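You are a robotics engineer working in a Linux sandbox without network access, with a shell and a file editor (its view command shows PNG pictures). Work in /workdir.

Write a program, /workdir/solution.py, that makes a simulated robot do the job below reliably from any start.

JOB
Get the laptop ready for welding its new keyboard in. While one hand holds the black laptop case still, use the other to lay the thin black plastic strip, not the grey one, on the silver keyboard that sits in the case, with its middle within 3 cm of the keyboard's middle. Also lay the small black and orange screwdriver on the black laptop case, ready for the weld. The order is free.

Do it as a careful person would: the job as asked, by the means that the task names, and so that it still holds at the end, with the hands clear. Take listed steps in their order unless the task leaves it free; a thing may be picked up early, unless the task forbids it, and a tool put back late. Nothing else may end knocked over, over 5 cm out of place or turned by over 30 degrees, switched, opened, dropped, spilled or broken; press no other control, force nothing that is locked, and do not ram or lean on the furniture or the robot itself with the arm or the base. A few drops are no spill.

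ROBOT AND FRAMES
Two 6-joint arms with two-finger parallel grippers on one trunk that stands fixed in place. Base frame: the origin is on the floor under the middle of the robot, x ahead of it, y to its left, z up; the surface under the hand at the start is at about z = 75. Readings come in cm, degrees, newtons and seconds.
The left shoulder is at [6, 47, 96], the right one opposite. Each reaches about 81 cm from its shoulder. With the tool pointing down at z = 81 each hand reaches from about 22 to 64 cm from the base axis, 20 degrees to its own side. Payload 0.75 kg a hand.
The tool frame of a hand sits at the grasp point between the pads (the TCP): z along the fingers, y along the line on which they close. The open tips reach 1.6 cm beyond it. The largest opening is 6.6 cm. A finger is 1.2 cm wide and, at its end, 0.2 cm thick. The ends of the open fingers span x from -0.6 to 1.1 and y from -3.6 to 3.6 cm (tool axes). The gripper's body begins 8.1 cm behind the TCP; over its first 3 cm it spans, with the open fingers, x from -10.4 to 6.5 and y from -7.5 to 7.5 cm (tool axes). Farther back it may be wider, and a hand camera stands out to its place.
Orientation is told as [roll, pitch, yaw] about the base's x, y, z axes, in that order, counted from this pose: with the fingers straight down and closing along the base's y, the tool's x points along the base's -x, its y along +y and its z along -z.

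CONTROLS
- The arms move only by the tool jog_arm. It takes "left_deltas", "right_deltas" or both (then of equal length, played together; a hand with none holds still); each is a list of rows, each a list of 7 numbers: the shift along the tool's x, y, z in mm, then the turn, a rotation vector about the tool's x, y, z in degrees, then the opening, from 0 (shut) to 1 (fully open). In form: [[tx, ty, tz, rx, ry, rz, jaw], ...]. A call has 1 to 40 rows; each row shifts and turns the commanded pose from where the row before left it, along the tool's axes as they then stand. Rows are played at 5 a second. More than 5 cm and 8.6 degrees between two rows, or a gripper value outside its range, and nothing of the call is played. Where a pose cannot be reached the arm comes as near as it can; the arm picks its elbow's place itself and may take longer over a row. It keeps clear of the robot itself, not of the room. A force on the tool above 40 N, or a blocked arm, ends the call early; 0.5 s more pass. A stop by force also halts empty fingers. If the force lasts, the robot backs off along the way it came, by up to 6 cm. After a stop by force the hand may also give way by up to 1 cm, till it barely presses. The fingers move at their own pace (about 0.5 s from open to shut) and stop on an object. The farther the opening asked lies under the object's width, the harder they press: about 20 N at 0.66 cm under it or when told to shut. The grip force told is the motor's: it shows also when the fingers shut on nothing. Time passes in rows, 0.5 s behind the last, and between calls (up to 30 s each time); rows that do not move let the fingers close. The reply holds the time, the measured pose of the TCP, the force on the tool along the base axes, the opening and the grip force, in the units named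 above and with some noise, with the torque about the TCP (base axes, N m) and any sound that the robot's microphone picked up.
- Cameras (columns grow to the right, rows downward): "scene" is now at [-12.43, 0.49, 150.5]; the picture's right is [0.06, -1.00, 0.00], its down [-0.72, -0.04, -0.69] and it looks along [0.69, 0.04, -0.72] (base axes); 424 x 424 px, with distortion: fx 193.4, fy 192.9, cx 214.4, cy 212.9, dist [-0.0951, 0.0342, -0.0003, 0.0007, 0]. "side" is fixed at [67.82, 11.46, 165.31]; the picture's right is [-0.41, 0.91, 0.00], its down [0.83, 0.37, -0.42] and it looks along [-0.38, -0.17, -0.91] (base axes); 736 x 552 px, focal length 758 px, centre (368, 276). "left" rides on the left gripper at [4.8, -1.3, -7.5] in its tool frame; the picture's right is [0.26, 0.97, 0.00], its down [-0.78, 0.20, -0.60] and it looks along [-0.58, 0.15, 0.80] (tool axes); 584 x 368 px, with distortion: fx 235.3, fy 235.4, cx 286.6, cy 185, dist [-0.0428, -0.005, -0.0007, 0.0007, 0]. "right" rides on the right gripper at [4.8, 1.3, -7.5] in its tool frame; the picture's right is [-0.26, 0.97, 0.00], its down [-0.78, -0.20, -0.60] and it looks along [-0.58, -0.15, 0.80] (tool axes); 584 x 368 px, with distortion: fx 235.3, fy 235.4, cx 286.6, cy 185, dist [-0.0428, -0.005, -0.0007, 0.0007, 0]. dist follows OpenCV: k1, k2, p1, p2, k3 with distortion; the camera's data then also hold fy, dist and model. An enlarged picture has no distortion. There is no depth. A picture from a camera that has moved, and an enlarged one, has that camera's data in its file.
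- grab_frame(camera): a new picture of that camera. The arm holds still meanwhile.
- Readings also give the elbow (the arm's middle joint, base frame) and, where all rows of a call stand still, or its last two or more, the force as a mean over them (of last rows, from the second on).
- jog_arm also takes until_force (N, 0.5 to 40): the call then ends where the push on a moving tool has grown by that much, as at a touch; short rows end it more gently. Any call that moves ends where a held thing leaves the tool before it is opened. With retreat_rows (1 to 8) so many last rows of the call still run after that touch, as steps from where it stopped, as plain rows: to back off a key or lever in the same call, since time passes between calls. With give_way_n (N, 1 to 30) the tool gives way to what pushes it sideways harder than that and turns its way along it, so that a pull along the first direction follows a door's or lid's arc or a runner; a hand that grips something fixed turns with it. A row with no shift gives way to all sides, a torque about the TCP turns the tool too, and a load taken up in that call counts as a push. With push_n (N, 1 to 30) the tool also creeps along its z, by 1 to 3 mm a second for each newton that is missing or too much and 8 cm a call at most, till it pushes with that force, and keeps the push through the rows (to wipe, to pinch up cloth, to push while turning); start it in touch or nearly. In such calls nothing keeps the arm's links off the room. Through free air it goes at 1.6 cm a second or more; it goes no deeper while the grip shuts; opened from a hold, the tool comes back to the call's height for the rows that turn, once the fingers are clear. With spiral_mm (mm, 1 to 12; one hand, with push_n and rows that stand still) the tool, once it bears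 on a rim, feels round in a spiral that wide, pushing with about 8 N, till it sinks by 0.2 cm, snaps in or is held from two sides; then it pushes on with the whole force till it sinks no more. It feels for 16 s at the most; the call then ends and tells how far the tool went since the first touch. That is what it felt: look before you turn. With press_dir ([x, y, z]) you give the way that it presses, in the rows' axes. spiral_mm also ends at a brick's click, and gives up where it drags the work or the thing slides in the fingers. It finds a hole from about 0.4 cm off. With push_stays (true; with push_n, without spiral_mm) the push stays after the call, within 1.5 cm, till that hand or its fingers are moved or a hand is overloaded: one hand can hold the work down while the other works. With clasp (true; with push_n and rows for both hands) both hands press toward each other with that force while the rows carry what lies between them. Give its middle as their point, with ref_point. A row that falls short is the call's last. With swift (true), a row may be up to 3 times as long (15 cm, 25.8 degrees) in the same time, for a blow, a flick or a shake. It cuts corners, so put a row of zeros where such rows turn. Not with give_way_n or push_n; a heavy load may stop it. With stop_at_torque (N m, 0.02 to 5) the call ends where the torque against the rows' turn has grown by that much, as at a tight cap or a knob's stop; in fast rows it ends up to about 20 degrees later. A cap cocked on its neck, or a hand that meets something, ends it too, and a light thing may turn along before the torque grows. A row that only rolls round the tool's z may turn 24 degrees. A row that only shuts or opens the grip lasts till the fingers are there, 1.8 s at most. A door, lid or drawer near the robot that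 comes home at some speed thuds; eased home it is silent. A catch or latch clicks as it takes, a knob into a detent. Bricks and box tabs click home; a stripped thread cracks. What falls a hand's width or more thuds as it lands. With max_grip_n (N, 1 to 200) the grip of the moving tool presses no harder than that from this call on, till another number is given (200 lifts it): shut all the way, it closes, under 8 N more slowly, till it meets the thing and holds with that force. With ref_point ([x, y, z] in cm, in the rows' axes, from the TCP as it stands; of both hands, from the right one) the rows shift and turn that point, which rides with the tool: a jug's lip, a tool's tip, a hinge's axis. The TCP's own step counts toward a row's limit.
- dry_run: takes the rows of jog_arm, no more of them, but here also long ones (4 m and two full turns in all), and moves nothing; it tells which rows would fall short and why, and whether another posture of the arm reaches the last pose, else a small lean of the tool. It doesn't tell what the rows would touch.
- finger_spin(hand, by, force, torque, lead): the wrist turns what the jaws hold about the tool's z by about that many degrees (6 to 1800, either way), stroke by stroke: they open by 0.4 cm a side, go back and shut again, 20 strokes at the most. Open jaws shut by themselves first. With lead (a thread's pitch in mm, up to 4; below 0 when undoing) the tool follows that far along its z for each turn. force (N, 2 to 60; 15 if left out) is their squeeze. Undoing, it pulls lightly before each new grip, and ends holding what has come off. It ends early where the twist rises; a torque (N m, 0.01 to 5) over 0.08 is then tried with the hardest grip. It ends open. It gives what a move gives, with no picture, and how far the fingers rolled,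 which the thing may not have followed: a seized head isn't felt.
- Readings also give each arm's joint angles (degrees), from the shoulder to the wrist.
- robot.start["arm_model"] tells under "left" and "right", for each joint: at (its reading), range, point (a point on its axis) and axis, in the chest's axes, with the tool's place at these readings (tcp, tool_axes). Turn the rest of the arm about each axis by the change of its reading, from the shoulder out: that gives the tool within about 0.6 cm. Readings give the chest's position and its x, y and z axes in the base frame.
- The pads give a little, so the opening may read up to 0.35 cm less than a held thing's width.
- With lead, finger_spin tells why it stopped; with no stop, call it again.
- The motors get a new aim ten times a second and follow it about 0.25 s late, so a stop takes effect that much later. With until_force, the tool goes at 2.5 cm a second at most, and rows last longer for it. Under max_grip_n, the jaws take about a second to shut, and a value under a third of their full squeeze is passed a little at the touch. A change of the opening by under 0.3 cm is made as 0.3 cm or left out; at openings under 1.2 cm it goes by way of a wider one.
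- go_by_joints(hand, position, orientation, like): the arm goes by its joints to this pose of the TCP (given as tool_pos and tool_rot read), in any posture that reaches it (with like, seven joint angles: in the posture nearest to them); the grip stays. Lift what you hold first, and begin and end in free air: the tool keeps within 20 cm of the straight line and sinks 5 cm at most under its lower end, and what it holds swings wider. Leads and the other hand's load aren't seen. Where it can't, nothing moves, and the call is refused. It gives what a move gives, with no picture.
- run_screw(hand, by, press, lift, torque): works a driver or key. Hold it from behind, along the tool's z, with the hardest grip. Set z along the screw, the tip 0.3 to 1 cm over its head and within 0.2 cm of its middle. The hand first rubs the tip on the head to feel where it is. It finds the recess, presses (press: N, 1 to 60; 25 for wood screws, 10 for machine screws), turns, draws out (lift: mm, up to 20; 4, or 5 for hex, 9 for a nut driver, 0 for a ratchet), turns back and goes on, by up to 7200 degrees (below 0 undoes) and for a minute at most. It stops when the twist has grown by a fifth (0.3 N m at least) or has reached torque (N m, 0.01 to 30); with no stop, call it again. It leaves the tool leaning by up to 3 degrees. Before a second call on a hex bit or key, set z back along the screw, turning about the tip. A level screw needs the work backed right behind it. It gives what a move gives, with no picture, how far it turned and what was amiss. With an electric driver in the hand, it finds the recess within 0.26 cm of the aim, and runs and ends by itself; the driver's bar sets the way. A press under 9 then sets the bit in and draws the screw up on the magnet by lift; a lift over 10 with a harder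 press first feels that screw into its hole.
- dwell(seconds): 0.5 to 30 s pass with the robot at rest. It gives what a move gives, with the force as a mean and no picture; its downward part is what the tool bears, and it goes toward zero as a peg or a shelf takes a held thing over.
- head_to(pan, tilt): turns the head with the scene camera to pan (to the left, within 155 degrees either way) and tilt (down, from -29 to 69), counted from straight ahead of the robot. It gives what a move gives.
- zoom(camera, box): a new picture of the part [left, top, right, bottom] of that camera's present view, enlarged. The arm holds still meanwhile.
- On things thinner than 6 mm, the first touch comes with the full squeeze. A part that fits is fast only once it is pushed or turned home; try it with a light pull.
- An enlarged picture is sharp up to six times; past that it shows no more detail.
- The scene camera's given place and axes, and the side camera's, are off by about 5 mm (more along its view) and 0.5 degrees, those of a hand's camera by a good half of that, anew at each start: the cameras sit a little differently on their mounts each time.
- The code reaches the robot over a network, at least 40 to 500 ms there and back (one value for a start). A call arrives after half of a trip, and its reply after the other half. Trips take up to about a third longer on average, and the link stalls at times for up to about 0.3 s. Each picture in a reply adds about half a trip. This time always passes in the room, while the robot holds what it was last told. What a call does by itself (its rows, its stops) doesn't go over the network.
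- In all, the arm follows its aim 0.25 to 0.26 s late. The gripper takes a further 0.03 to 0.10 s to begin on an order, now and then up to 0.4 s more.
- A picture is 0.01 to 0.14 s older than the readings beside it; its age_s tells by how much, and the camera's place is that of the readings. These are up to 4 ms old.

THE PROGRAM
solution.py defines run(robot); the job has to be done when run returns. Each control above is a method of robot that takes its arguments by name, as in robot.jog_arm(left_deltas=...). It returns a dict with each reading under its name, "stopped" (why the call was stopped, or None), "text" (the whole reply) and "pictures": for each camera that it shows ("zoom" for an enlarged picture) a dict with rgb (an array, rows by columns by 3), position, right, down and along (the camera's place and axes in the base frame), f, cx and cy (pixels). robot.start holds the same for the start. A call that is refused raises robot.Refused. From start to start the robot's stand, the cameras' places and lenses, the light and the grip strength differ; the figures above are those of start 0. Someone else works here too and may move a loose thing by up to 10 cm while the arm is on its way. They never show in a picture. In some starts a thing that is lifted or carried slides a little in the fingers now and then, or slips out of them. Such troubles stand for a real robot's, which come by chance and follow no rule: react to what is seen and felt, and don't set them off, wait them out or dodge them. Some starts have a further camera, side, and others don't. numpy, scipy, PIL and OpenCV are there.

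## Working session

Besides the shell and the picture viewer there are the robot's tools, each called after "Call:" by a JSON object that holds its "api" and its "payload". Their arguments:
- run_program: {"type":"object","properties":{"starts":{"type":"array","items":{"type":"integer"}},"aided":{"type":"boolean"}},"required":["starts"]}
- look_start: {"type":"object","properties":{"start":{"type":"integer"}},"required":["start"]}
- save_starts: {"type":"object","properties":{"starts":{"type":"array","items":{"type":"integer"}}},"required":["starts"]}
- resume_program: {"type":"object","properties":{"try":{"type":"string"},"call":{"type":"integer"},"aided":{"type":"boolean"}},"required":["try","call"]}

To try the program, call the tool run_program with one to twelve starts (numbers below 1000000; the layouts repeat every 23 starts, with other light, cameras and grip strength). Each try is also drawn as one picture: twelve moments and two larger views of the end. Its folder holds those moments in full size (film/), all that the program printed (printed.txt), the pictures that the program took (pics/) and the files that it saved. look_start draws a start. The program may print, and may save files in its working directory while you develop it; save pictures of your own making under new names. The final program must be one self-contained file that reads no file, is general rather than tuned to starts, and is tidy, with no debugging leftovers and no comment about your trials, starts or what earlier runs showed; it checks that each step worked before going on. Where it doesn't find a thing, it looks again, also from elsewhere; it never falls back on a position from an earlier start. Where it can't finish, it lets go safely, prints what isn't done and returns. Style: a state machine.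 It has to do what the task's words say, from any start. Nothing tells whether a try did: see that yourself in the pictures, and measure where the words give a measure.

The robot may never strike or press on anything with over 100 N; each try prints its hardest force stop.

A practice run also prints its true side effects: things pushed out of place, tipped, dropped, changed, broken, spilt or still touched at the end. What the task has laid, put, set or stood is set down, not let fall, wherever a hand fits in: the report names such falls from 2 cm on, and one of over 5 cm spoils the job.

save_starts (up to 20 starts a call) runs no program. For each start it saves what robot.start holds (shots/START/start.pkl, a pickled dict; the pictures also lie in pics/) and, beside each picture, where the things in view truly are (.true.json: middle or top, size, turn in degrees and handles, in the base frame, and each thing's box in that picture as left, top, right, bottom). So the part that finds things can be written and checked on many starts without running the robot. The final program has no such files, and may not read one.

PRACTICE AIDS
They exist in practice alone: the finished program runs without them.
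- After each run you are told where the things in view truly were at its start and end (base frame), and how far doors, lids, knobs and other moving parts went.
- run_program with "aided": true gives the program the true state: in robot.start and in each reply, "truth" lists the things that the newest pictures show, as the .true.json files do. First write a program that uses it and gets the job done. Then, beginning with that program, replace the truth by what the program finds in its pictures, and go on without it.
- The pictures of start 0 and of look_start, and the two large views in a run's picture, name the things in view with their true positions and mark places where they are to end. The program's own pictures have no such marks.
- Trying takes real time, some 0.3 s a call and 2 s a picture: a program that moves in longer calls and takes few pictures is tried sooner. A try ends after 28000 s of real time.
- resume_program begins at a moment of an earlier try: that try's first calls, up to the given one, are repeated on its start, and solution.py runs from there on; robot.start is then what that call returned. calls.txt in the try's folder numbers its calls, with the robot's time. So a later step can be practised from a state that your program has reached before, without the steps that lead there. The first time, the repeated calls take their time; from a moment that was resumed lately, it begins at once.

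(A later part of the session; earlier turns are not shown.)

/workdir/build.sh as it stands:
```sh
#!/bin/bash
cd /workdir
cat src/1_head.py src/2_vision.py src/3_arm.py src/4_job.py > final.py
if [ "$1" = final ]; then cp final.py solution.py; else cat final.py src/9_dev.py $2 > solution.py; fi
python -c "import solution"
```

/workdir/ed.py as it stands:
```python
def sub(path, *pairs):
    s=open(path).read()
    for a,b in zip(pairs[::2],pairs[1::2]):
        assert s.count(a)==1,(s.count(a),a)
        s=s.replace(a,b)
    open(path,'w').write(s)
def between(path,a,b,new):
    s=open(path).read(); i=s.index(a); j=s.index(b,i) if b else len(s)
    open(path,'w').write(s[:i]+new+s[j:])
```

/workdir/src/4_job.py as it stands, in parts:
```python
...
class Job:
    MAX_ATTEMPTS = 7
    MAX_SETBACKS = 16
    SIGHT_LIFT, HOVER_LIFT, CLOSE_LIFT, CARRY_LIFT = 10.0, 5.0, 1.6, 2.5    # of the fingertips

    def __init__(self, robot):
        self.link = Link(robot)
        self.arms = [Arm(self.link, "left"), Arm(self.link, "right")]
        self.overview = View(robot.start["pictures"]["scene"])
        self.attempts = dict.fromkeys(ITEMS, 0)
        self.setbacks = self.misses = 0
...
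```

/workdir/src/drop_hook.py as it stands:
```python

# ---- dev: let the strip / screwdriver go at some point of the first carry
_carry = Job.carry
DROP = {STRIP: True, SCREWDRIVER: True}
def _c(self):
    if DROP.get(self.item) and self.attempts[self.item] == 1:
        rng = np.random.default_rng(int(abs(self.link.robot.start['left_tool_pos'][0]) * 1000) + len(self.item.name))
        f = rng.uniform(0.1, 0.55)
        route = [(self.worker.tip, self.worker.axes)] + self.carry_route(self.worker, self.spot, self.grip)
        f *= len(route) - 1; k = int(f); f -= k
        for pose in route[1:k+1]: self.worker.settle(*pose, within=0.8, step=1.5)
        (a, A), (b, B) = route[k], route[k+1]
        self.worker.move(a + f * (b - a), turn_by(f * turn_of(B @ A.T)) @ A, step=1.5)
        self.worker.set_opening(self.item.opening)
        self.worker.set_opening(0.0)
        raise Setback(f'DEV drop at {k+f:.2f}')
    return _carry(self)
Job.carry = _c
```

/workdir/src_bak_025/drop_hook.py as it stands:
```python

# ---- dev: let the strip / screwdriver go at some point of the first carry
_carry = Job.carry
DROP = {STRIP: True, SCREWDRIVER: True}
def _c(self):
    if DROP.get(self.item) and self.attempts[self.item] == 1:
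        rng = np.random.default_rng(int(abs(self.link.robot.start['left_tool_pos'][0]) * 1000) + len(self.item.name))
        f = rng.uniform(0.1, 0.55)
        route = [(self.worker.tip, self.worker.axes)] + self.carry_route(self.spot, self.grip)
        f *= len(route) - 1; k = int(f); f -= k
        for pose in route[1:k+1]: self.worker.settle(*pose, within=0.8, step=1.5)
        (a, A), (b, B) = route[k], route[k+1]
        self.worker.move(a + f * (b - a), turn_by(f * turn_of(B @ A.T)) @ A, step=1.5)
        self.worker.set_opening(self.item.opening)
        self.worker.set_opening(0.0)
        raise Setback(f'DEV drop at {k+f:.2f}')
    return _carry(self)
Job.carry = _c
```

Call:
{"api": "run_program", "payload": {"starts": [119,129,130,131,132,133,134,135]}}

```text
start 119: the program ran to its end; ended at 234 s after 121 calls; force stops 0; side effects: none; picture: runs/027_start119/film.png
truly, at the start (base frame, cm): black plastic strip middle [47.2, 11.9, 75.7], turned -106.0 degrees; laptop top case middle [32.1, 9.0, 75.6], turned -90.0 degrees; new laptop keyboard middle [35.2, 9.3, 75.6], turned -90.0 degrees; small screwdriver middle [56.1, -4.5, 76.7], turned 84.0 degrees; keyboard flat lead end middle [37.0, -3.5, 78.3], turned to -0.0 degrees (shut -25.0, open 150.0); keyboard flat lead middle [31.7, -5.3, 77.8], turned to -0.1 degrees (shut -25.0, open 150.0); pliers middle [29.9, -17.2, 75.8], turned -178.0 degrees; silicone repair mat middle [40.7, 8.3, 75.4], turned -90.0 degrees; green soldering iron middle [31.1, 35.0, 76.3], turned -72.0 degrees; second parts box lid middle [53.0, 21.6, 75.9], turned to -0.0 degrees (shut 0.0, open 186.0); steel pry tool middle [45.4, 5.6, 75.4], turned -92.0 degrees; first parts box lid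 middle [53.0, 26.1, 75.9], turned to -0.0 degrees (shut 0.0, open 186.0); steel bracket middle [43.5, 34.2, 75.1], turned -90.0 degrees; tweezers arm middle [52.0, 0.4, 76.1], turned to -0.0 degrees (shut 0.0, open 3.0); steel tweezers middle [52.0, -0.1, 75.6], turned -94.0 degrees; grey plastic strip middle [53.2, 10.9, 75.6], turned -97.0 degrees
truly, at the end (base frame, cm): black plastic strip middle [34.9, 9.1, 75.9], turned -90.0 degrees; laptop top case middle [32.2, 9.2, 75.6], turned -90.0 degrees; new laptop keyboard middle [35.3, 9.5, 75.6], turned -90.0 degrees; small screwdriver middle [25.0, 13.7, 76.5], turned 93.0 degrees; green soldering iron middle [31.1, 35.0, 76.3], turned -72.0 degrees; thermometer switch middle [36.2, -45.3, 78.1], turned to -12.0 degrees (shut -12.0, open 12.0); tip thermometer middle [41.0, -43.0, 76.6], turned -90.0 degrees; steel bracket middle [43.5, 34.2, 75.1], turned -90.0 degrees; pliers middle [29.9, -17.2, 75.8], turned -178.0 degrees; old laptop keyboard middle [46.0, -28.1, 75.3], turned 2.0 degrees; big flat screwdriver middle [26.7, -56.4, 76.2], turned -90.0 degrees; small wooden brush middle [51.0, -28.0, 75.9], turned -165.0 degrees; first parts box lid middle [53.1, 26.2, 75.9], turned to -0.0 degrees (shut 0.0, open 186.0); keyboard flat lead middle [32.0, -5.2, 77.5], turned to -4.8 degrees (shut -25.0, open 150.0); sponge middle [55.0, -41.0, 76.6]; second parts box lid middle [53.1, 21.7, 75.9], turned to -0.0 degrees (shut 0.0, open 186.0)
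truly, parts that move: keyboard flat lead end turns from -25 (shut) to 150 (open) degrees: -0 at the start, -1.2 to -0 on the way, -1.2 at the end; keyboard flat lead turns from -25 (shut) to 150 (open) degrees: -0.1 at the start, -4.8 to -0.1 on the way, -4.8 at the end; second parts box lid turns from 0 (shut) to 186 (open) degrees: -0 at the start, -0 to -0 on the way, -0 at the end; first parts box lid turns from 0 (shut) to 186 (open) degrees: -0 at the start, -0 to -0 on the way, -0 at the end; tweezers arm turns from 0 (shut) to 3 (open) degrees: -0 at the start, -0 to -0 on the way, -0 at the end; thermometer switch turns from -12 (shut) to 12 (open) degrees: -12 at the start, -12 to -12 on the way, -12 at the end; third parts box lid turns from 0 (shut) to 186 (open) degrees: 185.8 at the start, 185.8 to 185.8 on the way, 185.8 at the end
The left hand goes for the black strip.
CARRY: jog_arm was stopped: stopped in row 3 (left hand): the held thing left the tool; the commanded pose is now the measured one
The left hand goes for the black strip.
The right hand goes for the screwdriver.
TAKE: jog_arm was stopped: stopped in row 2 (right hand): the held thing left the tool; the commanded pose is now the measured one
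The right hand goes for the screwdriver.
CARRY: jog_arm was stopped: stopped in row 1 (right hand): the held thing left the tool; the commanded pose is now the measured one
The right hand goes for the screwdriver.
Done: the strip lies on the keyboard and the screwdriver on the case.

start 129: the program ran to its end; ended at 167 s after 85 calls; force stops 0; side effects: none; picture: runs/027_start129/film.png
truly, at the start (base frame, cm): black plastic strip middle [47.2, 6.9, 75.7], turned -106.0 degrees; laptop top case middle [32.1, 4.0, 75.6], turned -90.0 degrees; new laptop keyboard middle [35.2, 4.3, 75.6], turned -90.0 degrees; small screwdriver middle [56.1, -9.5, 76.7], turned 84.0 degrees; keyboard flat lead middle [31.7, -10.3, 77.8], turned to -0.1 degrees (shut -25.0, open 150.0); keyboard flat lead end middle [37.0, -8.5, 78.3], turned to -0.0 degrees (shut -25.0, open 150.0); pliers middle [29.9, -22.2, 75.8], turned -178.0 degrees; silicone repair mat middle [40.7, 3.3, 75.4], turned -90.0 degrees; green soldering iron middle [31.1, 30.0, 76.3], turned -72.0 degrees; steel pry tool middle [45.4, 0.6, 75.4], turned -92.0 degrees; second parts box lid middle [53.0, 16.6, 75.9], turned to -0.0 degrees (shut 0.0, open 186.0); steel bracket middle [43.5, 29.2, 75.1], turned -90.0 degrees; grey plastic strip middle [53.2, 5.9, 75.6], turned -97.0 degrees; first parts box lid middle [53.0, 21.1, 75.9], turned to -0.0 degrees (shut 0.0, open 186.0); tweezers arm middle [52.0, -4.6, 76.1], turned to -0.0 degrees (shut 0.0, open 3.0); old laptop keyboard middle [46.0, -33.1, 75.3], turned 2.0 degrees
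truly, at the end (base frame, cm): black plastic strip middle [35.2, 3.8, 75.9], turned -90.0 degrees; laptop top case middle [32.2, 4.2, 75.6], turned -90.0 degrees; new laptop keyboard middle [35.3, 4.5, 75.6], turned -90.0 degrees; small screwdriver middle [25.1, 9.9, 76.4], turned 91.0 degrees; green soldering iron middle [31.1, 30.0, 76.3], turned -72.0 degrees; pliers middle [29.9, -22.2, 75.8], turned -178.0 degrees; steel bracket middle [43.5, 29.2, 75.1], turned -90.0 degrees; old laptop keyboard middle [46.0, -33.1, 75.3], turned 2.0 degrees; tip thermometer middle [41.0, -48.0, 76.6], turned -90.0 degrees; keyboard flat lead middle [32.1, -10.2, 77.5], turned to -4.9 degrees (shut -25.0, open 150.0); small wooden brush middle [51.0, -33.0, 75.9], turned -165.0 degrees; big flat screwdriver middle [26.7, -61.4, 76.2], turned -90.0 degrees; keyboard flat lead end middle [37.3, -8.4, 77.6], turned to -1.3 degrees (shut -25.0, open 150.0); first parts box lid middle [53.1, 21.2, 75.9], turned to -0.0 degrees (shut 0.0, open 186.0); sponge middle [55.0, -46.0, 76.6]; second parts box lid middle [53.1, 16.6, 75.9], turned to -0.0 degrees (shut 0.0, open 186.0)
truly, parts that move: keyboard flat lead turns from -25 (shut) to 150 (open) degrees: -0.1 at the start, -4.9 to -0.1 on the way, -4.9 at the end; keyboard flat lead end turns from -25 (shut) to 150 (open) degrees: -0 at the start, -1.3 to -0 on the way, -1.3 at the end; second parts box lid turns from 0 (shut) to 186 (open) degrees: -0 at the start, -0 to -0 on the way, -0 at the end; first parts box lid turns from 0 (shut) to 186 (open) degrees: -0 at the start, -0 to -0 on the way, -0 at the end; tweezers arm turns from 0 (shut) to 3 (open) degrees: -0 at the start, -0 to -0 on the way, -0 at the end; thermometer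 switch turns from -12 (shut) to 12 (open) degrees: -12 at the start, -12 to -12 on the way, -12 at the end; third parts box lid turns from 0 (shut) to 186 (open) degrees: 185.6 at the start, 185.6 to 185.8 on the way, 185.8 at the end
The left hand goes for the black strip.
The fingers missed the black strip and try another point.
The fingers missed the black strip and try another point.
The right hand goes for the screwdriver.
Done: the strip lies on the keyboard and the screwdriver on the case.

start 130: the program ran to its end; ended at 116 s after 54 calls; force stops 0; side effects: none; picture: runs/027_start130/film.png
truly, at the start (base frame, cm): black plastic strip middle [47.2, 6.9, 75.7], turned -106.0 degrees; laptop top case middle [32.1, 4.0, 75.6], turned -90.0 degrees; new laptop keyboard middle [35.2, 4.3, 75.6], turned -90.0 degrees; small screwdriver middle [56.1, -9.5, 76.7], turned 84.0 degrees; keyboard flat lead end middle [37.0, -8.5, 78.3], turned to -0.0 degrees (shut -25.0, open 150.0); keyboard flat lead middle [31.7, -10.3, 77.8], turned to -0.1 degrees (shut -25.0, open 150.0); green soldering iron middle [31.1, 30.0, 76.3], turned -72.0 degrees; steel bracket middle [43.5, 29.2, 75.1], turned -90.0 degrees; second parts box lid middle [53.0, 16.6, 75.9], turned to -0.0 degrees (shut 0.0, open 186.0); first parts box lid middle [53.0, 21.1, 75.9], turned to -0.0 degrees (shut 0.0, open 186.0); silicone repair mat middle [40.7, 3.3, 75.4], turned -90.0 degrees; pliers middle [29.9, -22.2, 75.8], turned -178.0 degrees; steel pry tool middle [45.4, 0.6, 75.4], turned -92.0 degrees; grey plastic strip middle [53.2, 5.9, 75.6], turned -97.0 degrees; tweezers arm middle [52.0, -4.6, 76.1], turned to -0.0 degrees (shut 0.0, open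 3.0); third parts box lid middle [60.0, 12.5, 75.5], turned to 185.6 degrees (shut 0.0, open 186.0)
truly, at the end (base frame, cm): black plastic strip middle [34.9, 5.2, 75.9], turned -89.0 degrees; laptop top case middle [32.1, 4.1, 75.6], turned -90.0 degrees; new laptop keyboard middle [35.2, 4.4, 75.6], turned -90.0 degrees; small screwdriver middle [24.9, 8.8, 76.5], turned 92.0 degrees; green soldering iron middle [31.1, 30.0, 76.3], turned -72.0 degrees; pliers middle [29.9, -22.2, 75.8], turned -178.0 degrees; thermometer switch middle [36.2, -50.3, 78.1], turned to -12.0 degrees (shut -12.0, open 12.0); steel bracket middle [43.5, 29.2, 75.1], turned -90.0 degrees; old laptop keyboard middle [46.0, -33.1, 75.3], turned 2.0 degrees; tip thermometer middle [41.0, -48.0, 76.6], turned -90.0 degrees; keyboard flat lead middle [31.9, -10.3, 77.6], turned to -2.9 degrees (shut -25.0, open 150.0); small wooden brush middle [51.0, -33.0, 75.9], turned -165.0 degrees; big flat screwdriver middle [26.7, -61.4, 76.2], turned -90.0 degrees; keyboard flat lead end middle [37.1, -8.5, 77.9], turned to -0.7 degrees (shut -25.0, open 150.0); first parts box lid middle [53.1, 21.2, 75.9], turned to -0.0 degrees (shut 0.0, open 186.0); sponge middle [55.0, -46.0, 76.6]
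truly, parts that move: keyboard flat lead end turns from -25 (shut) to 150 (open) degrees: -0 at the start, -0.7 to -0 on the way, -0.7 at the end; keyboard flat lead turns from -25 (shut) to 150 (open) degrees: -0.1 at the start, -2.9 to -0.1 on the way, -2.9 at the end; second parts box lid turns from 0 (shut) to 186 (open) degrees: -0 at the start, -0 to -0 on the way, -0 at the end; first parts box lid turns from 0 (shut) to 186 (open) degrees: -0 at the start, -0 to -0 on the way, -0 at the end; tweezers arm turns from 0 (shut) to 3 (open) degrees: -0 at the start, -0 to -0 on the way, -0 at the end; third parts box lid turns from 0 (shut) to 186 (open) degrees: 185.6 at the start, 185.6 to 185.8 on the way, 185.8 at the end; thermometer switch turns from -12 (shut) to 12 (open) degrees: -12 at the start, -12 to -12 on the way, -12 at the end
The left hand goes for the black strip.
The right hand goes for the screwdriver.
Done: the strip lies on the keyboard and the screwdriver on the case.

start 131: the program ran to its end; ended at 117 s after 56 calls; force stops 0; side effects: none; picture: runs/027_start131/film.png
truly, at the start (base frame, cm): black plastic strip middle [47.2, 6.8, 75.7], turned -106.0 degrees; laptop top case middle [32.1, 4.0, 75.6], turned -90.0 degrees; new laptop keyboard middle [35.2, 4.3, 75.6], turned -90.0 degrees; small screwdriver middle [56.1, -9.5, 76.7], turned 84.0 degrees; keyboard flat lead end middle [37.0, -8.6, 78.3], turned to -0.0 degrees (shut -25.0, open 150.0); keyboard flat lead middle [31.7, -10.4, 77.8], turned to -0.1 degrees (shut -25.0, open 150.0); pliers middle [29.9, -22.2, 75.8], turned -178.0 degrees; green soldering iron middle [31.1, 30.0, 76.3], turned -72.0 degrees; steel bracket middle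 [43.5, 29.2, 75.1], turned -90.0 degrees; second parts box lid middle [53.0, 16.6, 75.9], turned to -0.0 degrees (shut 0.0, open 186.0); first parts box lid middle [53.0, 21.1, 75.9], turned to -0.0 degrees (shut 0.0, open 186.0); silicone repair mat middle [40.7, 3.3, 75.4], turned -90.0 degrees; old laptop keyboard middle [46.0, -33.1, 75.3], turned 2.0 degrees; small wooden brush middle [51.0, -33.0, 75.9], turned -165.0 degrees; steel pry tool middle [45.4, 0.6, 75.4], turned -92.0 degrees; grey plastic strip middle [53.2, 5.8, 75.6], turned -97.0 degrees
truly, at the end (base frame, cm): black plastic strip middle [35.3, 4.3, 75.9], turned -90.0 degrees; laptop top case middle [32.1, 4.1, 75.6], turned -90.0 degrees; new laptop keyboard middle [35.2, 4.4, 75.6], turned -90.0 degrees; small screwdriver middle [24.6, 8.5, 76.5], turned 94.0 degrees; green soldering iron middle [31.1, 30.0, 76.3], turned -72.0 degrees; pliers middle [29.9, -22.2, 75.8], turned -178.0 degrees; steel bracket middle [43.5, 29.2, 75.1], turned -90.0 degrees; old laptop keyboard middle [46.0, -33.1, 75.3], turned 2.0 degrees; tip thermometer middle [41.0, -48.0, 76.6], turned -90.0 degrees; keyboard flat lead middle [31.9, -10.3, 77.6], turned to -3.1 degrees (shut -25.0, open 150.0); small wooden brush middle [51.0, -33.0, 75.9], turned -165.0 degrees; keyboard flat lead end middle [37.1, -8.5, 77.9], turned to -0.8 degrees (shut -25.0, open 150.0); big flat screwdriver middle [26.7, -61.4, 76.2], turned -90.0 degrees; first parts box lid middle [53.1, 21.1, 75.9], turned to -0.0 degrees (shut 0.0, open 186.0); sponge middle [55.0, -46.0, 76.6]; second parts box lid middle [53.1, 16.6, 75.9], turned to -0.0 degrees (shut 0.0, open 186.0)
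truly, parts that move: keyboard flat lead end turns from -25 (shut) to 150 (open) degrees: -0 at the start, -0.8 to -0 on the way, -0.8 at the end; keyboard flat lead turns from -25 (shut) to 150 (open) degrees: -0.1 at the start, -3.1 to -0.1 on the way, -3.1 at the end; second parts box lid turns from 0 (shut) to 186 (open) degrees: -0 at the start, -0 to -0 on the way, -0 at the end; first parts box lid turns from 0 (shut) to 186 (open) degrees: -0 at the start, -0 to -0 on the way, -0 at the end; tweezers arm turns from 0 (shut) to 3 (open) degrees: -0 at the start, -0 to -0 on the way, -0 at the end; thermometer switch turns from -12 (shut) to 12 (open) degrees: -12 at the start, -12 to -12 on the way, -12 at the end; third parts box lid turns from 0 (shut) to 186 (open) degrees: 185.8 at the start, 185.8 to 185.8 on the way, 185.8 at the end
The left hand goes for the black strip.
The right hand goes for the screwdriver.
Done: the strip lies on the keyboard and the screwdriver on the case.

start 132: the program ran to its end; ended at 170 s after 75 calls; force stops 0; side effects: none; picture: runs/027_start132/film.png
truly, at the start (base frame, cm): black plastic strip middle [47.2, 6.9, 75.7], turned -106.0 degrees; laptop top case middle [32.1, 4.0, 75.6], turned -90.0 degrees; new laptop keyboard middle [35.2, 4.3, 75.6], turned -90.0 degrees; small screwdriver middle [56.1, -9.5, 76.7], turned 84.0 degrees; keyboard flat lead end middle [37.0, -8.5, 78.3], turned to -0.0 degrees (shut -25.0, open 150.0); keyboard flat lead middle [31.7, -10.3, 77.8], turned to -0.1 degrees (shut -25.0, open 150.0); silicone repair mat middle [40.7, 3.3, 75.4], turned -90.0 degrees; second parts box lid middle [53.0, 16.6, 75.9], turned to -0.0 degrees (shut 0.0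, open 186.0); pliers middle [29.9, -22.2, 75.8], turned -178.0 degrees; first parts box lid middle [53.0, 21.1, 75.9], turned to -0.0 degrees (shut 0.0, open 186.0); green soldering iron middle [31.1, 30.0, 76.3], turned -72.0 degrees; steel bracket middle [43.5, 29.2, 75.1], turned -90.0 degrees; steel pry tool middle [45.4, 0.6, 75.4], turned -92.0 degrees; grey plastic strip middle [53.2, 5.9, 75.6], turned -97.0 degrees; tweezers arm middle [52.0, -4.6, 76.1], turned to -0.0 degrees (shut 0.0, open 3.0); steel tweezers middle [52.0, -5.1, 75.6], turned -94.0 degrees
truly, at the end (base frame, cm): black plastic strip middle [34.6, 4.2, 75.9], turned -90.0 degrees; laptop top case middle [32.1, 4.2, 75.6], turned -90.0 degrees; new laptop keyboard middle [35.3, 4.5, 75.6], turned -90.0 degrees; small screwdriver middle [24.7, 8.9, 76.5], turned 95.0 degrees; green soldering iron middle [31.1, 30.0, 76.3], turned -72.0 degrees; pliers middle [29.9, -22.2, 75.8], turned -178.0 degrees; thermometer switch middle [36.2, -50.3, 78.1], turned to -12.0 degrees (shut -12.0, open 12.0); steel bracket middle [43.5, 29.2, 75.1], turned -90.0 degrees; old laptop keyboard middle [46.0, -33.1, 75.3], turned 2.0 degrees; tip thermometer middle [41.0, -48.0, 76.6], turned -90.0 degrees; keyboard flat lead middle [32.0, -10.2, 77.6], turned to -4.0 degrees (shut -25.0, open 150.0); small wooden brush middle [51.0, -33.0, 75.9], turned -165.0 degrees; keyboard flat lead end middle [37.2, -8.4, 77.7], turned to -1.0 degrees (shut -25.0, open 150.0); big flat screwdriver middle [26.7, -61.4, 76.2], turned -90.0 degrees; first parts box lid middle [53.1, 21.2, 75.9], turned to -0.0 degrees (shut 0.0, open 186.0); sponge middle [55.0, -46.0, 76.6]
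truly, parts that move: keyboard flat lead end turns from -25 (shut) to 150 (open) degrees: -0 at the start, -1 to -0 on the way, -1 at the end; keyboard flat lead turns from -25 (shut) to 150 (open) degrees: -0.1 at the start, -4 to -0.1 on the way, -4 at the end; second parts box lid turns from 0 (shut) to 186 (open) degrees: -0 at the start, -0 to -0 on the way, -0 at the end; first parts box lid turns from 0 (shut) to 186 (open) degrees: -0 at the start, -0 to -0 on the way, -0 at the end; tweezers arm turns from 0 (shut) to 3 (open) degrees: -0 at the start, -0 to -0 on the way, -0 at the end; thermometer switch turns from -12 (shut) to 12 (open) degrees: -12 at the start, -12 to -12 on the way, -12 at the end; third parts box lid turns from 0 (shut) to 186 (open) degrees: 185.8 at the start, 185.8 to 185.8 on the way, 185.8 at the end
The left hand goes for the black strip.
ALIGN: the black strip is not where it was seen
The left hand goes for the black strip.
The right hand goes for the screwdriver.
Done: the strip lies on the keyboard and the screwdriver on the case.

start 133: the program ran to its end; ended at 118 s after 56 calls; force stops 0; side effects: none; picture: runs/027_start133/film.png
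truly, at the start (base frame, cm): black plastic strip middle [47.2, 6.8, 75.7], turned -106.0 degrees; laptop top case middle [32.1, 4.0, 75.6], turned -90.0 degrees; new laptop keyboard middle [35.2, 4.3, 75.6], turned -90.0 degrees; small screwdriver middle [56.1, -9.5, 76.7], turned 84.0 degrees; steel bracket middle [43.5, 29.2, 75.1], turned -90.0 degrees; first parts box lid middle [53.0, 21.1, 75.9], turned to -0.0 degrees (shut 0.0, open 186.0); keyboard flat lead end middle [37.0, -8.6, 78.3], turned to -0.0 degrees (shut -25.0, open 150.0); keyboard flat lead middle [31.7, -10.4, 77.8], turned to -0.1 degrees (shut -25.0, open 150.0); second parts box lid middle [53.0, 16.6, 75.9], turned to -0.0 degrees (shut 0.0, open 186.0); green soldering iron middle [31.1, 30.0, 76.3], turned -72.0 degrees; soldering iron stand middle [58.0, 31.1, 79.7], turned -117.0 degrees; pliers middle [29.9, -22.2, 75.8], turned -178.0 degrees; third parts box lid middle [60.0, 12.5, 75.5], turned to 185.6 degrees (shut 0.0, open 186.0); grey plastic strip middle [53.2, 5.8, 75.6], turned -97.0 degrees; silicone repair mat middle [40.7, 3.3, 75.4], turned -90.0 degrees; steel pry tool middle [45.4, 0.6, 75.4], turned -92.0 degrees
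truly, at the end (base frame, cm): black plastic strip middle [35.2, 4.7, 75.9], turned -90.0 degrees; laptop top case middle [32.1, 4.1, 75.6], turned -90.0 degrees; new laptop keyboard middle [35.2, 4.4, 75.6], turned -90.0 degrees; small screwdriver middle [24.7, 8.3, 76.5], turned 95.0 degrees; green soldering iron middle [31.1, 30.0, 76.3], turned -72.0 degrees; pliers middle [29.9, -22.2, 75.8], turned -178.0 degrees; thermometer switch middle [36.2, -50.3, 78.1], turned to -12.0 degrees (shut -12.0, open 12.0); steel bracket middle [43.5, 29.2, 75.1], turned -90.0 degrees; old laptop keyboard middle [46.0, -33.1, 75.3], turned 2.0 degrees; tip thermometer middle [41.0, -48.0, 76.6], turned -90.0 degrees; keyboard flat lead middle [31.9, -10.3, 77.6], turned to -3.0 degrees (shut -25.0, open 150.0); small wooden brush middle [51.0, -33.0, 75.9], turned -165.0 degrees; big flat screwdriver middle [26.7, -61.4, 76.2], turned -90.0 degrees; keyboard flat lead end middle [37.2, -8.5, 77.9], turned to -0.8 degrees (shut -25.0, open 150.0); first parts box lid middle [53.1, 21.1, 75.9], turned to -0.0 degrees (shut 0.0, open 186.0); sponge middle [55.0, -46.0, 76.6]
truly, parts that move: first parts box lid turns from 0 (shut) to 186 (open) degrees: -0 at the start, -0 to -0 on the way, -0 at the end; keyboard flat lead end turns from -25 (shut) to 150 (open) degrees: -0 at the start, -0.8 to -0 on the way, -0.8 at the end; keyboard flat lead turns from -25 (shut) to 150 (open) degrees: -0.1 at the start, -3 to -0.1 on the way, -3 at the end; second parts box lid turns from 0 (shut) to 186 (open) degrees: -0 at the start, -0 to -0 on the way, -0 at the end; third parts box lid turns from 0 (shut) to 186 (open) degrees: 185.6 at the start, 185.6 to 185.8 on the way, 185.8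 at the end; tweezers arm turns from 0 (shut) to 3 (open) degrees: -0 at the start, -0 to -0 on the way, -0 at the end; thermometer switch turns from -12 (shut) to 12 (open) degrees: -12 at the start, -12 to -12 on the way, -12 at the end
The left hand goes for the black strip.
The right hand goes for the screwdriver.
Done: the strip lies on the keyboard and the screwdriver on the case.

start 134: the program ran to its end; ended at 181 s after 81 calls; force stops 0; side effects: none; picture: runs/027_start134/film.png
truly, at the start (base frame, cm): black plastic strip middle [47.2, 6.9, 75.7], turned -106.0 degrees; laptop top case middle [32.1, 4.0, 75.6], turned -90.0 degrees; new laptop keyboard middle [35.2, 4.3, 75.6], turned -90.0 degrees; small screwdriver middle [56.1, -9.5, 76.7], turned 84.0 degrees; keyboard flat lead end middle [37.0, -8.5, 78.3], turned to -0.0 degrees (shut -25.0, open 150.0); keyboard flat lead middle [31.7, -10.3, 77.8], turned to -0.1 degrees (shut -25.0, open 150.0); pliers middle [29.9, -22.2, 75.8], turned -178.0 degrees; steel pry tool middle [45.4, 0.6, 75.4], turned -92.0 degrees; silicone repair mat middle [40.7, 3.3, 75.4], turned -90.0 degrees; tweezers arm middle [52.0, -4.6, 76.1], turned to -0.0 degrees (shut 0.0, open 3.0); steel tweezers middle [52.0, -5.1, 75.6], turned -94.0 degrees; green soldering iron middle [31.1, 30.0, 76.3], turned -72.0 degrees; grey plastic strip middle [53.2, 5.9, 75.6], turned -97.0 degrees; old laptop keyboard middle [46.0, -33.1, 75.3], turned 2.0 degrees; steel bracket middle [43.5, 29.2, 75.1], turned -90.0 degrees; second parts box lid middle [53.0, 16.6, 75.9], turned to -0.0 degrees (shut 0.0, open 186.0)
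truly, at the end (base frame, cm): black plastic strip middle [34.8, 5.7, 75.9], turned -89.0 degrees; laptop top case middle [32.2, 4.2, 75.6], turned -90.0 degrees; new laptop keyboard middle [35.3, 4.5, 75.6], turned -90.0 degrees; small screwdriver middle [25.0, 9.5, 76.4], turned 89.0 degrees; green soldering iron middle [31.1, 30.0, 76.3], turned -72.0 degrees; pliers middle [29.9, -22.2, 75.8], turned -178.0 degrees; steel bracket middle [43.5, 29.2, 75.1], turned -90.0 degrees; old laptop keyboard middle [46.0, -33.1, 75.3], turned 2.0 degrees; tip thermometer middle [41.0, -48.0, 76.6], turned -90.0 degrees; keyboard flat lead middle [32.0, -10.2, 77.5], turned to -4.8 degrees (shut -25.0, open 150.0); small wooden brush middle [51.0, -33.0, 75.9], turned -165.0 degrees; big flat screwdriver middle [26.7, -61.4, 76.2], turned -90.0 degrees; keyboard flat lead end middle [37.2, -8.4, 77.6], turned to -1.2 degrees (shut -25.0, open 150.0); first parts box lid middle [53.1, 21.2, 75.9], turned to -0.0 degrees (shut 0.0, open 186.0); sponge middle [55.0, -46.0, 76.6]; second parts box lid middle [53.1, 16.7, 75.9], turned to -0.0 degrees (shut 0.0, open 186.0)
truly, parts that move: keyboard flat lead end turns from -25 (shut) to 150 (open) degrees: -0 at the start, -1.2 to -0 on the way, -1.2 at the end; keyboard flat lead turns from -25 (shut) to 150 (open) degrees: -0.1 at the start, -4.8 to -0.1 on the way, -4.8 at the end; tweezers arm turns from 0 (shut) to 3 (open) degrees: -0 at the start, -0 to -0 on the way, -0 at the end; second parts box lid turns from 0 (shut) to 186 (open) degrees: -0 at the start, -0 to -0 on the way, -0 at the end; first parts box lid turns from 0 (shut) to 186 (open) degrees: -0 at the start, -0 to -0 on the way, -0 at the end; thermometer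 switch turns from -12 (shut) to 12 (open) degrees: -12 at the start, -12 to -12 on the way, -12 at the end; third parts box lid turns from 0 (shut) to 186 (open) degrees: 185.8 at the start, 185.8 to 185.8 on the way, 185.8 at the end
The left hand goes for the black strip.
SET_DOWN: jog_arm was stopped: stopped in row 1 (left hand): the held thing left the tool; the commanded pose is now the measured one
The left hand goes for the black strip.
The right hand goes for the screwdriver.
Done: the strip lies on the keyboard and the screwdriver on the case.

start 135: the program ran to its end; ended at 173 s after 83 calls; force stops 0; side effects: none; picture: runs/027_start135/film.png
truly, at the start (base frame, cm): black plastic strip middle [47.2, 6.9, 75.7], turned -106.0 degrees; laptop top case middle [32.1, 4.0, 75.6], turned -90.0 degrees; new laptop keyboard middle [35.2, 4.3, 75.6], turned -90.0 degrees; small screwdriver middle [56.1, -9.5, 76.7], turned 84.0 degrees; keyboard flat lead end middle [37.0, -8.5, 78.3], turned to -0.0 degrees (shut -25.0, open 150.0); steel bracket middle [43.5, 29.2, 75.1], turned -90.0 degrees; keyboard flat lead middle [31.7, -10.3, 77.8], turned to -0.1 degrees (shut -25.0, open 150.0); green soldering iron middle [31.1, 30.0, 76.3], turned -72.0 degrees; first parts box lid middle [53.0, 21.1, 75.9], turned to -0.0 degrees (shut 0.0, open 186.0); second parts box lid middle [53.0, 16.6, 75.9], turned to -0.0 degrees (shut 0.0, open 186.0); pliers middle [29.9, -22.2, 75.8], turned -178.0 degrees; soldering iron stand middle [58.0, 31.1, 79.7], turned -117.0 degrees; silicone repair mat middle [40.7, 3.3, 75.4], turned -90.0 degrees; grey plastic strip middle [53.2, 5.9, 75.6], turned -97.0 degrees; steel pry tool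 middle [45.4, 0.6, 75.4], turned -92.0 degrees; third parts box lid middle [60.0, 12.5, 75.5], turned to 185.6 degrees (shut 0.0, open 186.0)
truly, at the end (base frame, cm): black plastic strip middle [35.0, 4.3, 75.9], turned -89.0 degrees; laptop top case middle [32.1, 4.1, 75.6], turned -90.0 degrees; new laptop keyboard middle [35.2, 4.4, 75.6], turned -90.0 degrees; small screwdriver middle [24.8, 8.7, 76.5], turned 92.0 degrees; green soldering iron middle [31.1, 30.0, 76.3], turned -72.0 degrees; pliers middle [29.9, -22.2, 75.8], turned -178.0 degrees; thermometer switch middle [36.2, -50.3, 78.1], turned to -12.0 degrees (shut -12.0, open 12.0); steel bracket middle [43.5, 29.2, 75.1], turned -90.0 degrees; old laptop keyboard middle [46.0, -33.1, 75.3], turned 2.0 degrees; tip thermometer middle [41.0, -48.0, 76.6], turned -90.0 degrees; keyboard flat lead middle [32.0, -10.3, 77.6], turned to -4.6 degrees (shut -25.0, open 150.0); small wooden brush middle [51.0, -33.0, 75.9], turned -165.0 degrees; keyboard flat lead end middle [37.2, -8.5, 77.6], turned to -1.2 degrees (shut -25.0, open 150.0); big flat screwdriver middle [26.7, -61.4, 76.2], turned -90.0 degrees; first parts box lid middle [53.1, 21.1, 75.9], turned to -0.0 degrees (shut 0.0, open 186.0); sponge middle [55.0, -46.0, 76.6]
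truly, parts that move: keyboard flat lead end turns from -25 (shut) to 150 (open) degrees: -0 at the start, -1.2 to -0 on the way, -1.2 at the end; keyboard flat lead turns from -25 (shut) to 150 (open) degrees: -0.1 at the start, -4.6 to -0.1 on the way, -4.6 at the end; first parts box lid turns from 0 (shut) to 186 (open) degrees: -0 at the start, -0 to -0 on the way, -0 at the end; second parts box lid turns from 0 (shut) to 186 (open) degrees: -0 at the start, -0 to -0 on the way, -0 at the end; third parts box lid turns from 0 (shut) to 186 (open) degrees: 185.6 at the start, 185.6 to 185.8 on the way, 185.8 at the end; tweezers arm turns from 0 (shut) to 3 (open) degrees: -0 at the start, -0 to -0 on the way, -0 at the end; thermometer switch turns from -12 (shut) to 12 (open) degrees: -12 at the start, -12 to -12 on the way, -12 at the end
The left hand goes for the black strip.
ALIGN: the black strip is not where it was seen
The left hand goes for the black strip.
The fingers missed the black strip and try another point.
The right hand goes for the screwdriver.
Done: the strip lies on the keyboard and the screwdriver on the case.
```

```bash
cd /workdir && python summ.py 027; grep -h case_shift runs/027_start1{29,30,34}/out.txt | tr '\n' ';' | cut -c1-1500
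```

```text
== 027_start119
h.37 b.80(47.8,12.7,73) P(0,0,20) 
L:strip c.38 c.38 c.77 c.40 c.43 P(0,0,20) o.62 o.57 W1.68@77.54 [CARRY: jog_arm was stopped: stopped in row 3 (left hand): the held ] h.38 d.89(37.9,11.9,79) P(0,0,20) 
L:strip c.36 c.36 c.78 c.40 c.41 P(0,0,20) o.58 o.51 W1.68@77.69 h.38 d.85(35.6,9.8,90) P(0,3,25) 
R:screw c.37 c.36 P(0,0,25) h.22 h.13 N h.15 W2.38@78.59 [TAKE: jog_arm was stopped: stopped in row 2 (right hand): the held ] h.32 d.84(35.6,9.8,90) P(0,15,15) 
R:screw c.37 c.37 P(0,15,20) h.18 P(0,18,15) h.15 W2.27@77.57 [CARRY: jog_arm was stopped: stopped in row 1 (right hand): the held] h.33 d.84(35.6,9.8,90) P(0.8,15,20) 
R:screw c.35 c.35 P(0.8,18,15) h.17 h.10 W2.24@77.9 h.47 d.84(35.6,9.8,90) [Done: the strip lies on the keyboard and the screwdriver on the cas]
== 027_start129
h.36 b.79(47.6,8.3,71) P(0,0,20) 
L:strip c.40 c.38 c.78 c.42 c.43 P(0,0,20) o.65 o.62 N o.60 N o.61 N o.61 W2.5@77.55 [The fingers missed the black strip and try another point.] P(2.4,0,20) o.65 o.48 W1.13@77.62 [The fingers missed the black strip and try another point.] P(-2.4,0,20) o.61 o.52 N o.51 N o.50 W1.7@77.32 h.35 d.93(35.7,5.0,88) P(0,0,15) 
R:screw c.38 c.39 P(0,0,10) h.15 h.11 N h.13 W2.32@78.42 h.57 d.94(35.7,5.0,88) [Done: the strip lies on the keyboard and the screwdriver on the cas]
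== 027_start130
h.33 b.66(46.5,7.3,73) P(0,0,20) 
L:strip c.38 c.38 c.80 c.44 c.42 P(0,0,20) o.55 o.48 W1.68@76.75 h.31 d.90(34.4,5.2,91) P(0,0,15) 
R:screw c.41 c.40 P(0,0,15) h.26 h.17 W2.32@77.89 h.51 d.90(34.4,5.2,91) [Done: the strip lies on the keyboard and the screwdriver on the cas]
== 027_start131
h.35 b.65(46.2,7.3,72) P(0,0,20) 
L:strip c.38 c.38 c.78 c.43 c.40 P(0,0,20) o.60 o.53 N o.53 W1.67@76.88 h.36 d.89(34.5,4.4,90) P(0,0,15) 
R:screw c.38 c.38 P(0,0,15) h.23 h.13 W2.36@78.37 h.51 d.89(34.5,4.4,90) [Done: the strip lies on the keyboard and the screwdriver on the cas]
== 027_start132
h.38 b.78(47.3,8.0,72) P(0,0,20) 
L:strip c.40 c.38 c.79 c.45 c.46 P(0,0,20) o.59 o.11 [ALIGN: the black strip is not where it was seen] h.38 d.83(47.7,4.8,73) P(0,0,20) 
L:strip c.38 c.39 c.77 c.42 c.42 P(0,0,20) o.59 o.51 N o.50 W1.7@77.78 h.39 d.92(34.8,5.1,90) P(0,0,25) 
R:screw c.41 c.41 P(0,0,20) h.26 h.17 W2.33@77.87 h.55 d.92(34.8,5.1,90) [Done: the strip lies on the keyboard and the screwdriver on the cas]
== 027_start133
h.36 b.65(47.3,7.9,74) P(0,0,20) 
L:strip c.41 c.40 c.78 c.45 c.43 P(0,0,20) o.58 o.50 W1.72@77.18 h.35 d.88(35.4,5.3,90) P(0,0,10) 
R:screw c.40 c.40 P(0,0,10) h.22 h.16 W2.34@78.29 h.50 d.88(35.4,5.4,90) [Done: the strip lies on the keyboard and the screwdriver on the cas]
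== 027_start134
h.38 b.70(48.2,7.4,72) P(0,0,20) 
L:strip c.39 c.36 c.79 c.40 c.39 P(0,0,20) o.64 o.59 N o.60 W1.7@77.45 [SET_DOWN: jog_arm was stopped: stopped in row 1 (left hand): the he] h.37 d.93(35.9,5.2,89) P(0,0,20) 
L:strip c.37 c.37 c.78 c.39 c.40 P(0,0,20) o.54 o.52 W1.66@77.65 h.38 d.94(35.7,6.0,90) P(0,0,15) 
R:screw c.37 c.38 P(0,0,15) h.23 h.17 N h.15 W2.34@77.82 h.55 d.94(35.8,6.0,90) [Done: the strip lies on the keyboard and the screwdriver on the cas]
== 027_start135
h.37 b.77(47.9,6.6,72) P(0,0,20) 
L:strip c.40 c.39 c.80 c.40 c.40 P(0,0,20) o.53 o0.00 [ALIGN: the black strip is not where it was seen] h.39 d.74(48.5,3.6,74) P(2.4,0,20) 
L:strip c.39 c.40 c.80 c.40 c.42 P(2.4,0,20) o.42 o.41 N o.42 W0.0@76.99 [The fingers missed the black strip and try another point.] P(-2.4,0,25) o.54 o.49 W1.7@76.33 h.37 d.77(35.8,4.1,90) P(0,0,15) 
R:screw c.40 c.39 P(0,0,20) h.26 h.16 W2.32@78.05 h.49 d.77(35.8,4.1,90) [Done: the strip lies on the keyboard and the screwdriver on the cas]
   case_shift [-0.23 -1.3   0.  ] x1.00 0.40;   case_shift [-0.33 -1.66  0.  ] x0.98 0.38;   case_shift [0. 0. 0.] x1.00 0.78;   case_shift [-0.03 -1.2   0.  ] x1.00 0.42;   case_shift [-0.02 -0.7   0.  ] x1.00 0.43;   case_shift [-0.23 -1.76  0.  ] x0.98 0.38;   case_shift [-0.24 -1.7   0.  ] x1.00 0.39;   case_shift [ 0.61 -0.1   0.  ] x1.02 0.38;   case_shift [ 0.39 -0.29  0.  ] x0.98 0.38;   case_shift [0. 0. 0.] x1.00 0.80;   case_shift [ 0.31 -0.31  0.  ] x1.02 0.44;   case_shift [0.39 0.2  0.  ] x0.98 0.42;   case_shift [ 0.49 -0.29  0.  ] x0.98 0.41;   case_shift [ 0.5 -0.2  0. ] x1.00 0.40;   case_shift [-0.79 -0.37  0.  ] x0.98 0.39;   case_shift [-0.72 -0.68  0.  ] x1.00 0.36;   case_shift [0. 0. 0.] x1.00 0.79;   case_shift [-0.51 -0.29  0.  ] x1.00 0.40;   case_shift [-0.78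  0.12  0.  ] x0.98 0.39;   case_shift [-0.71 -0.58  0.  ] x1.00 0.37;   case_shift [-0.8  -0.67  0.  ] x0.98 0.37;   case_shift [0. 0. 0.] x1.00 0.78;   case_shift [-0.68  0.11  0.  ] x0.98 0.39;   case_shift [-0.7   0.12  0.  ] x1.00 0.40;   case_shift [-0.7  -0.67  0.  ] x0.98 0.37;   case_shift [-0.72 -0.68  0.  ] x1.00 0.38;
```

```bash
cd /workdir && cat > t_take.py <<'EOF'
import pickle,sys,numpy as np,cv2
import final as F
ims=[]
for name in sys.argv[1:]:
    s,log=pickle.load(open(f'runs/{name}/log.pkl','rb')); last=None
    for e in log:
        if e['name']=='grab_frame': last=e
        if e['name']=='jog_arm' and 'max_grip_n' in e['kw'] and e['kw']['max_grip_n']==12:
            side=last['kw']['camera']; im=last['r']['pictures'][side]['rgb']
            im=cv2.resize(np.ascontiguousarray(im[20:280,190:400]),None,fx=1.5,fy=1.5,interpolation=cv2.INTER_CUBIC)
            im=(255*(im/255)**0.7).astype(np.uint8)
            cv2.putText(im,f"{name[-3:]} w={e['r'][side+'_grip_width']}",(5,15),0,0.5,(255,255,0),1); ims.append(im)
while len(ims)%4: ims.append(ims[0]*0)
cv2.imwrite('v/a.png',np.vstack([np.hstack(ims[i:i+4]) for i in range(0,len(ims),4)])[...,::-1])
EOF
python t_take.py 027_start129 027_start130 027_start135 027_start131 027_start132
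```

```text
(no output)
```

View /workdir/v/a.png

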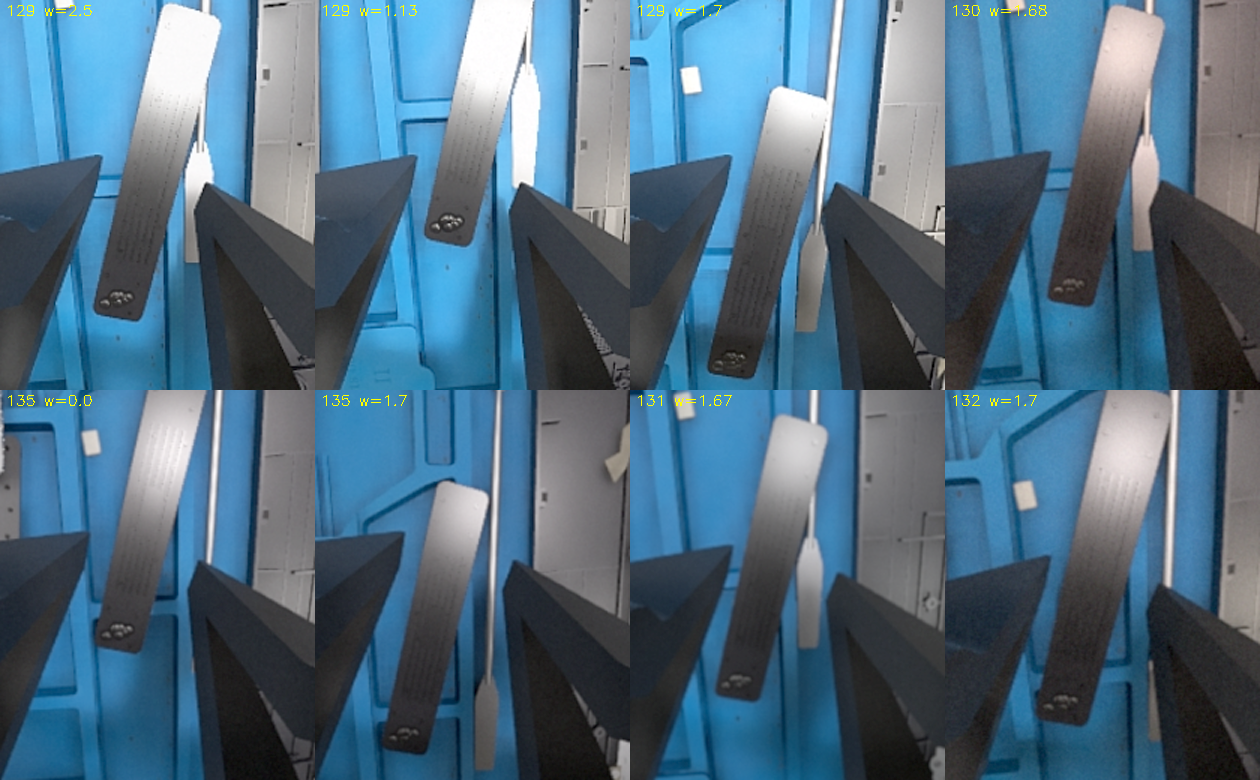

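```bash
cd /workdir && python - <<'EOF'
from ed import sub
sub('src/4_job.py',"MAX_ATTEMPTS = 7","MAX_ATTEMPTS = 10","MAX_SETBACKS = 16","MAX_SETBACKS = 22")
sub('src/drop_hook.py',"f = rng.uniform(0.1, 0.55)","f = rng.uniform(0.1, 0.9)")
EOF
./build.sh dev src/drop_hook.py
```

```text
(no output)
```

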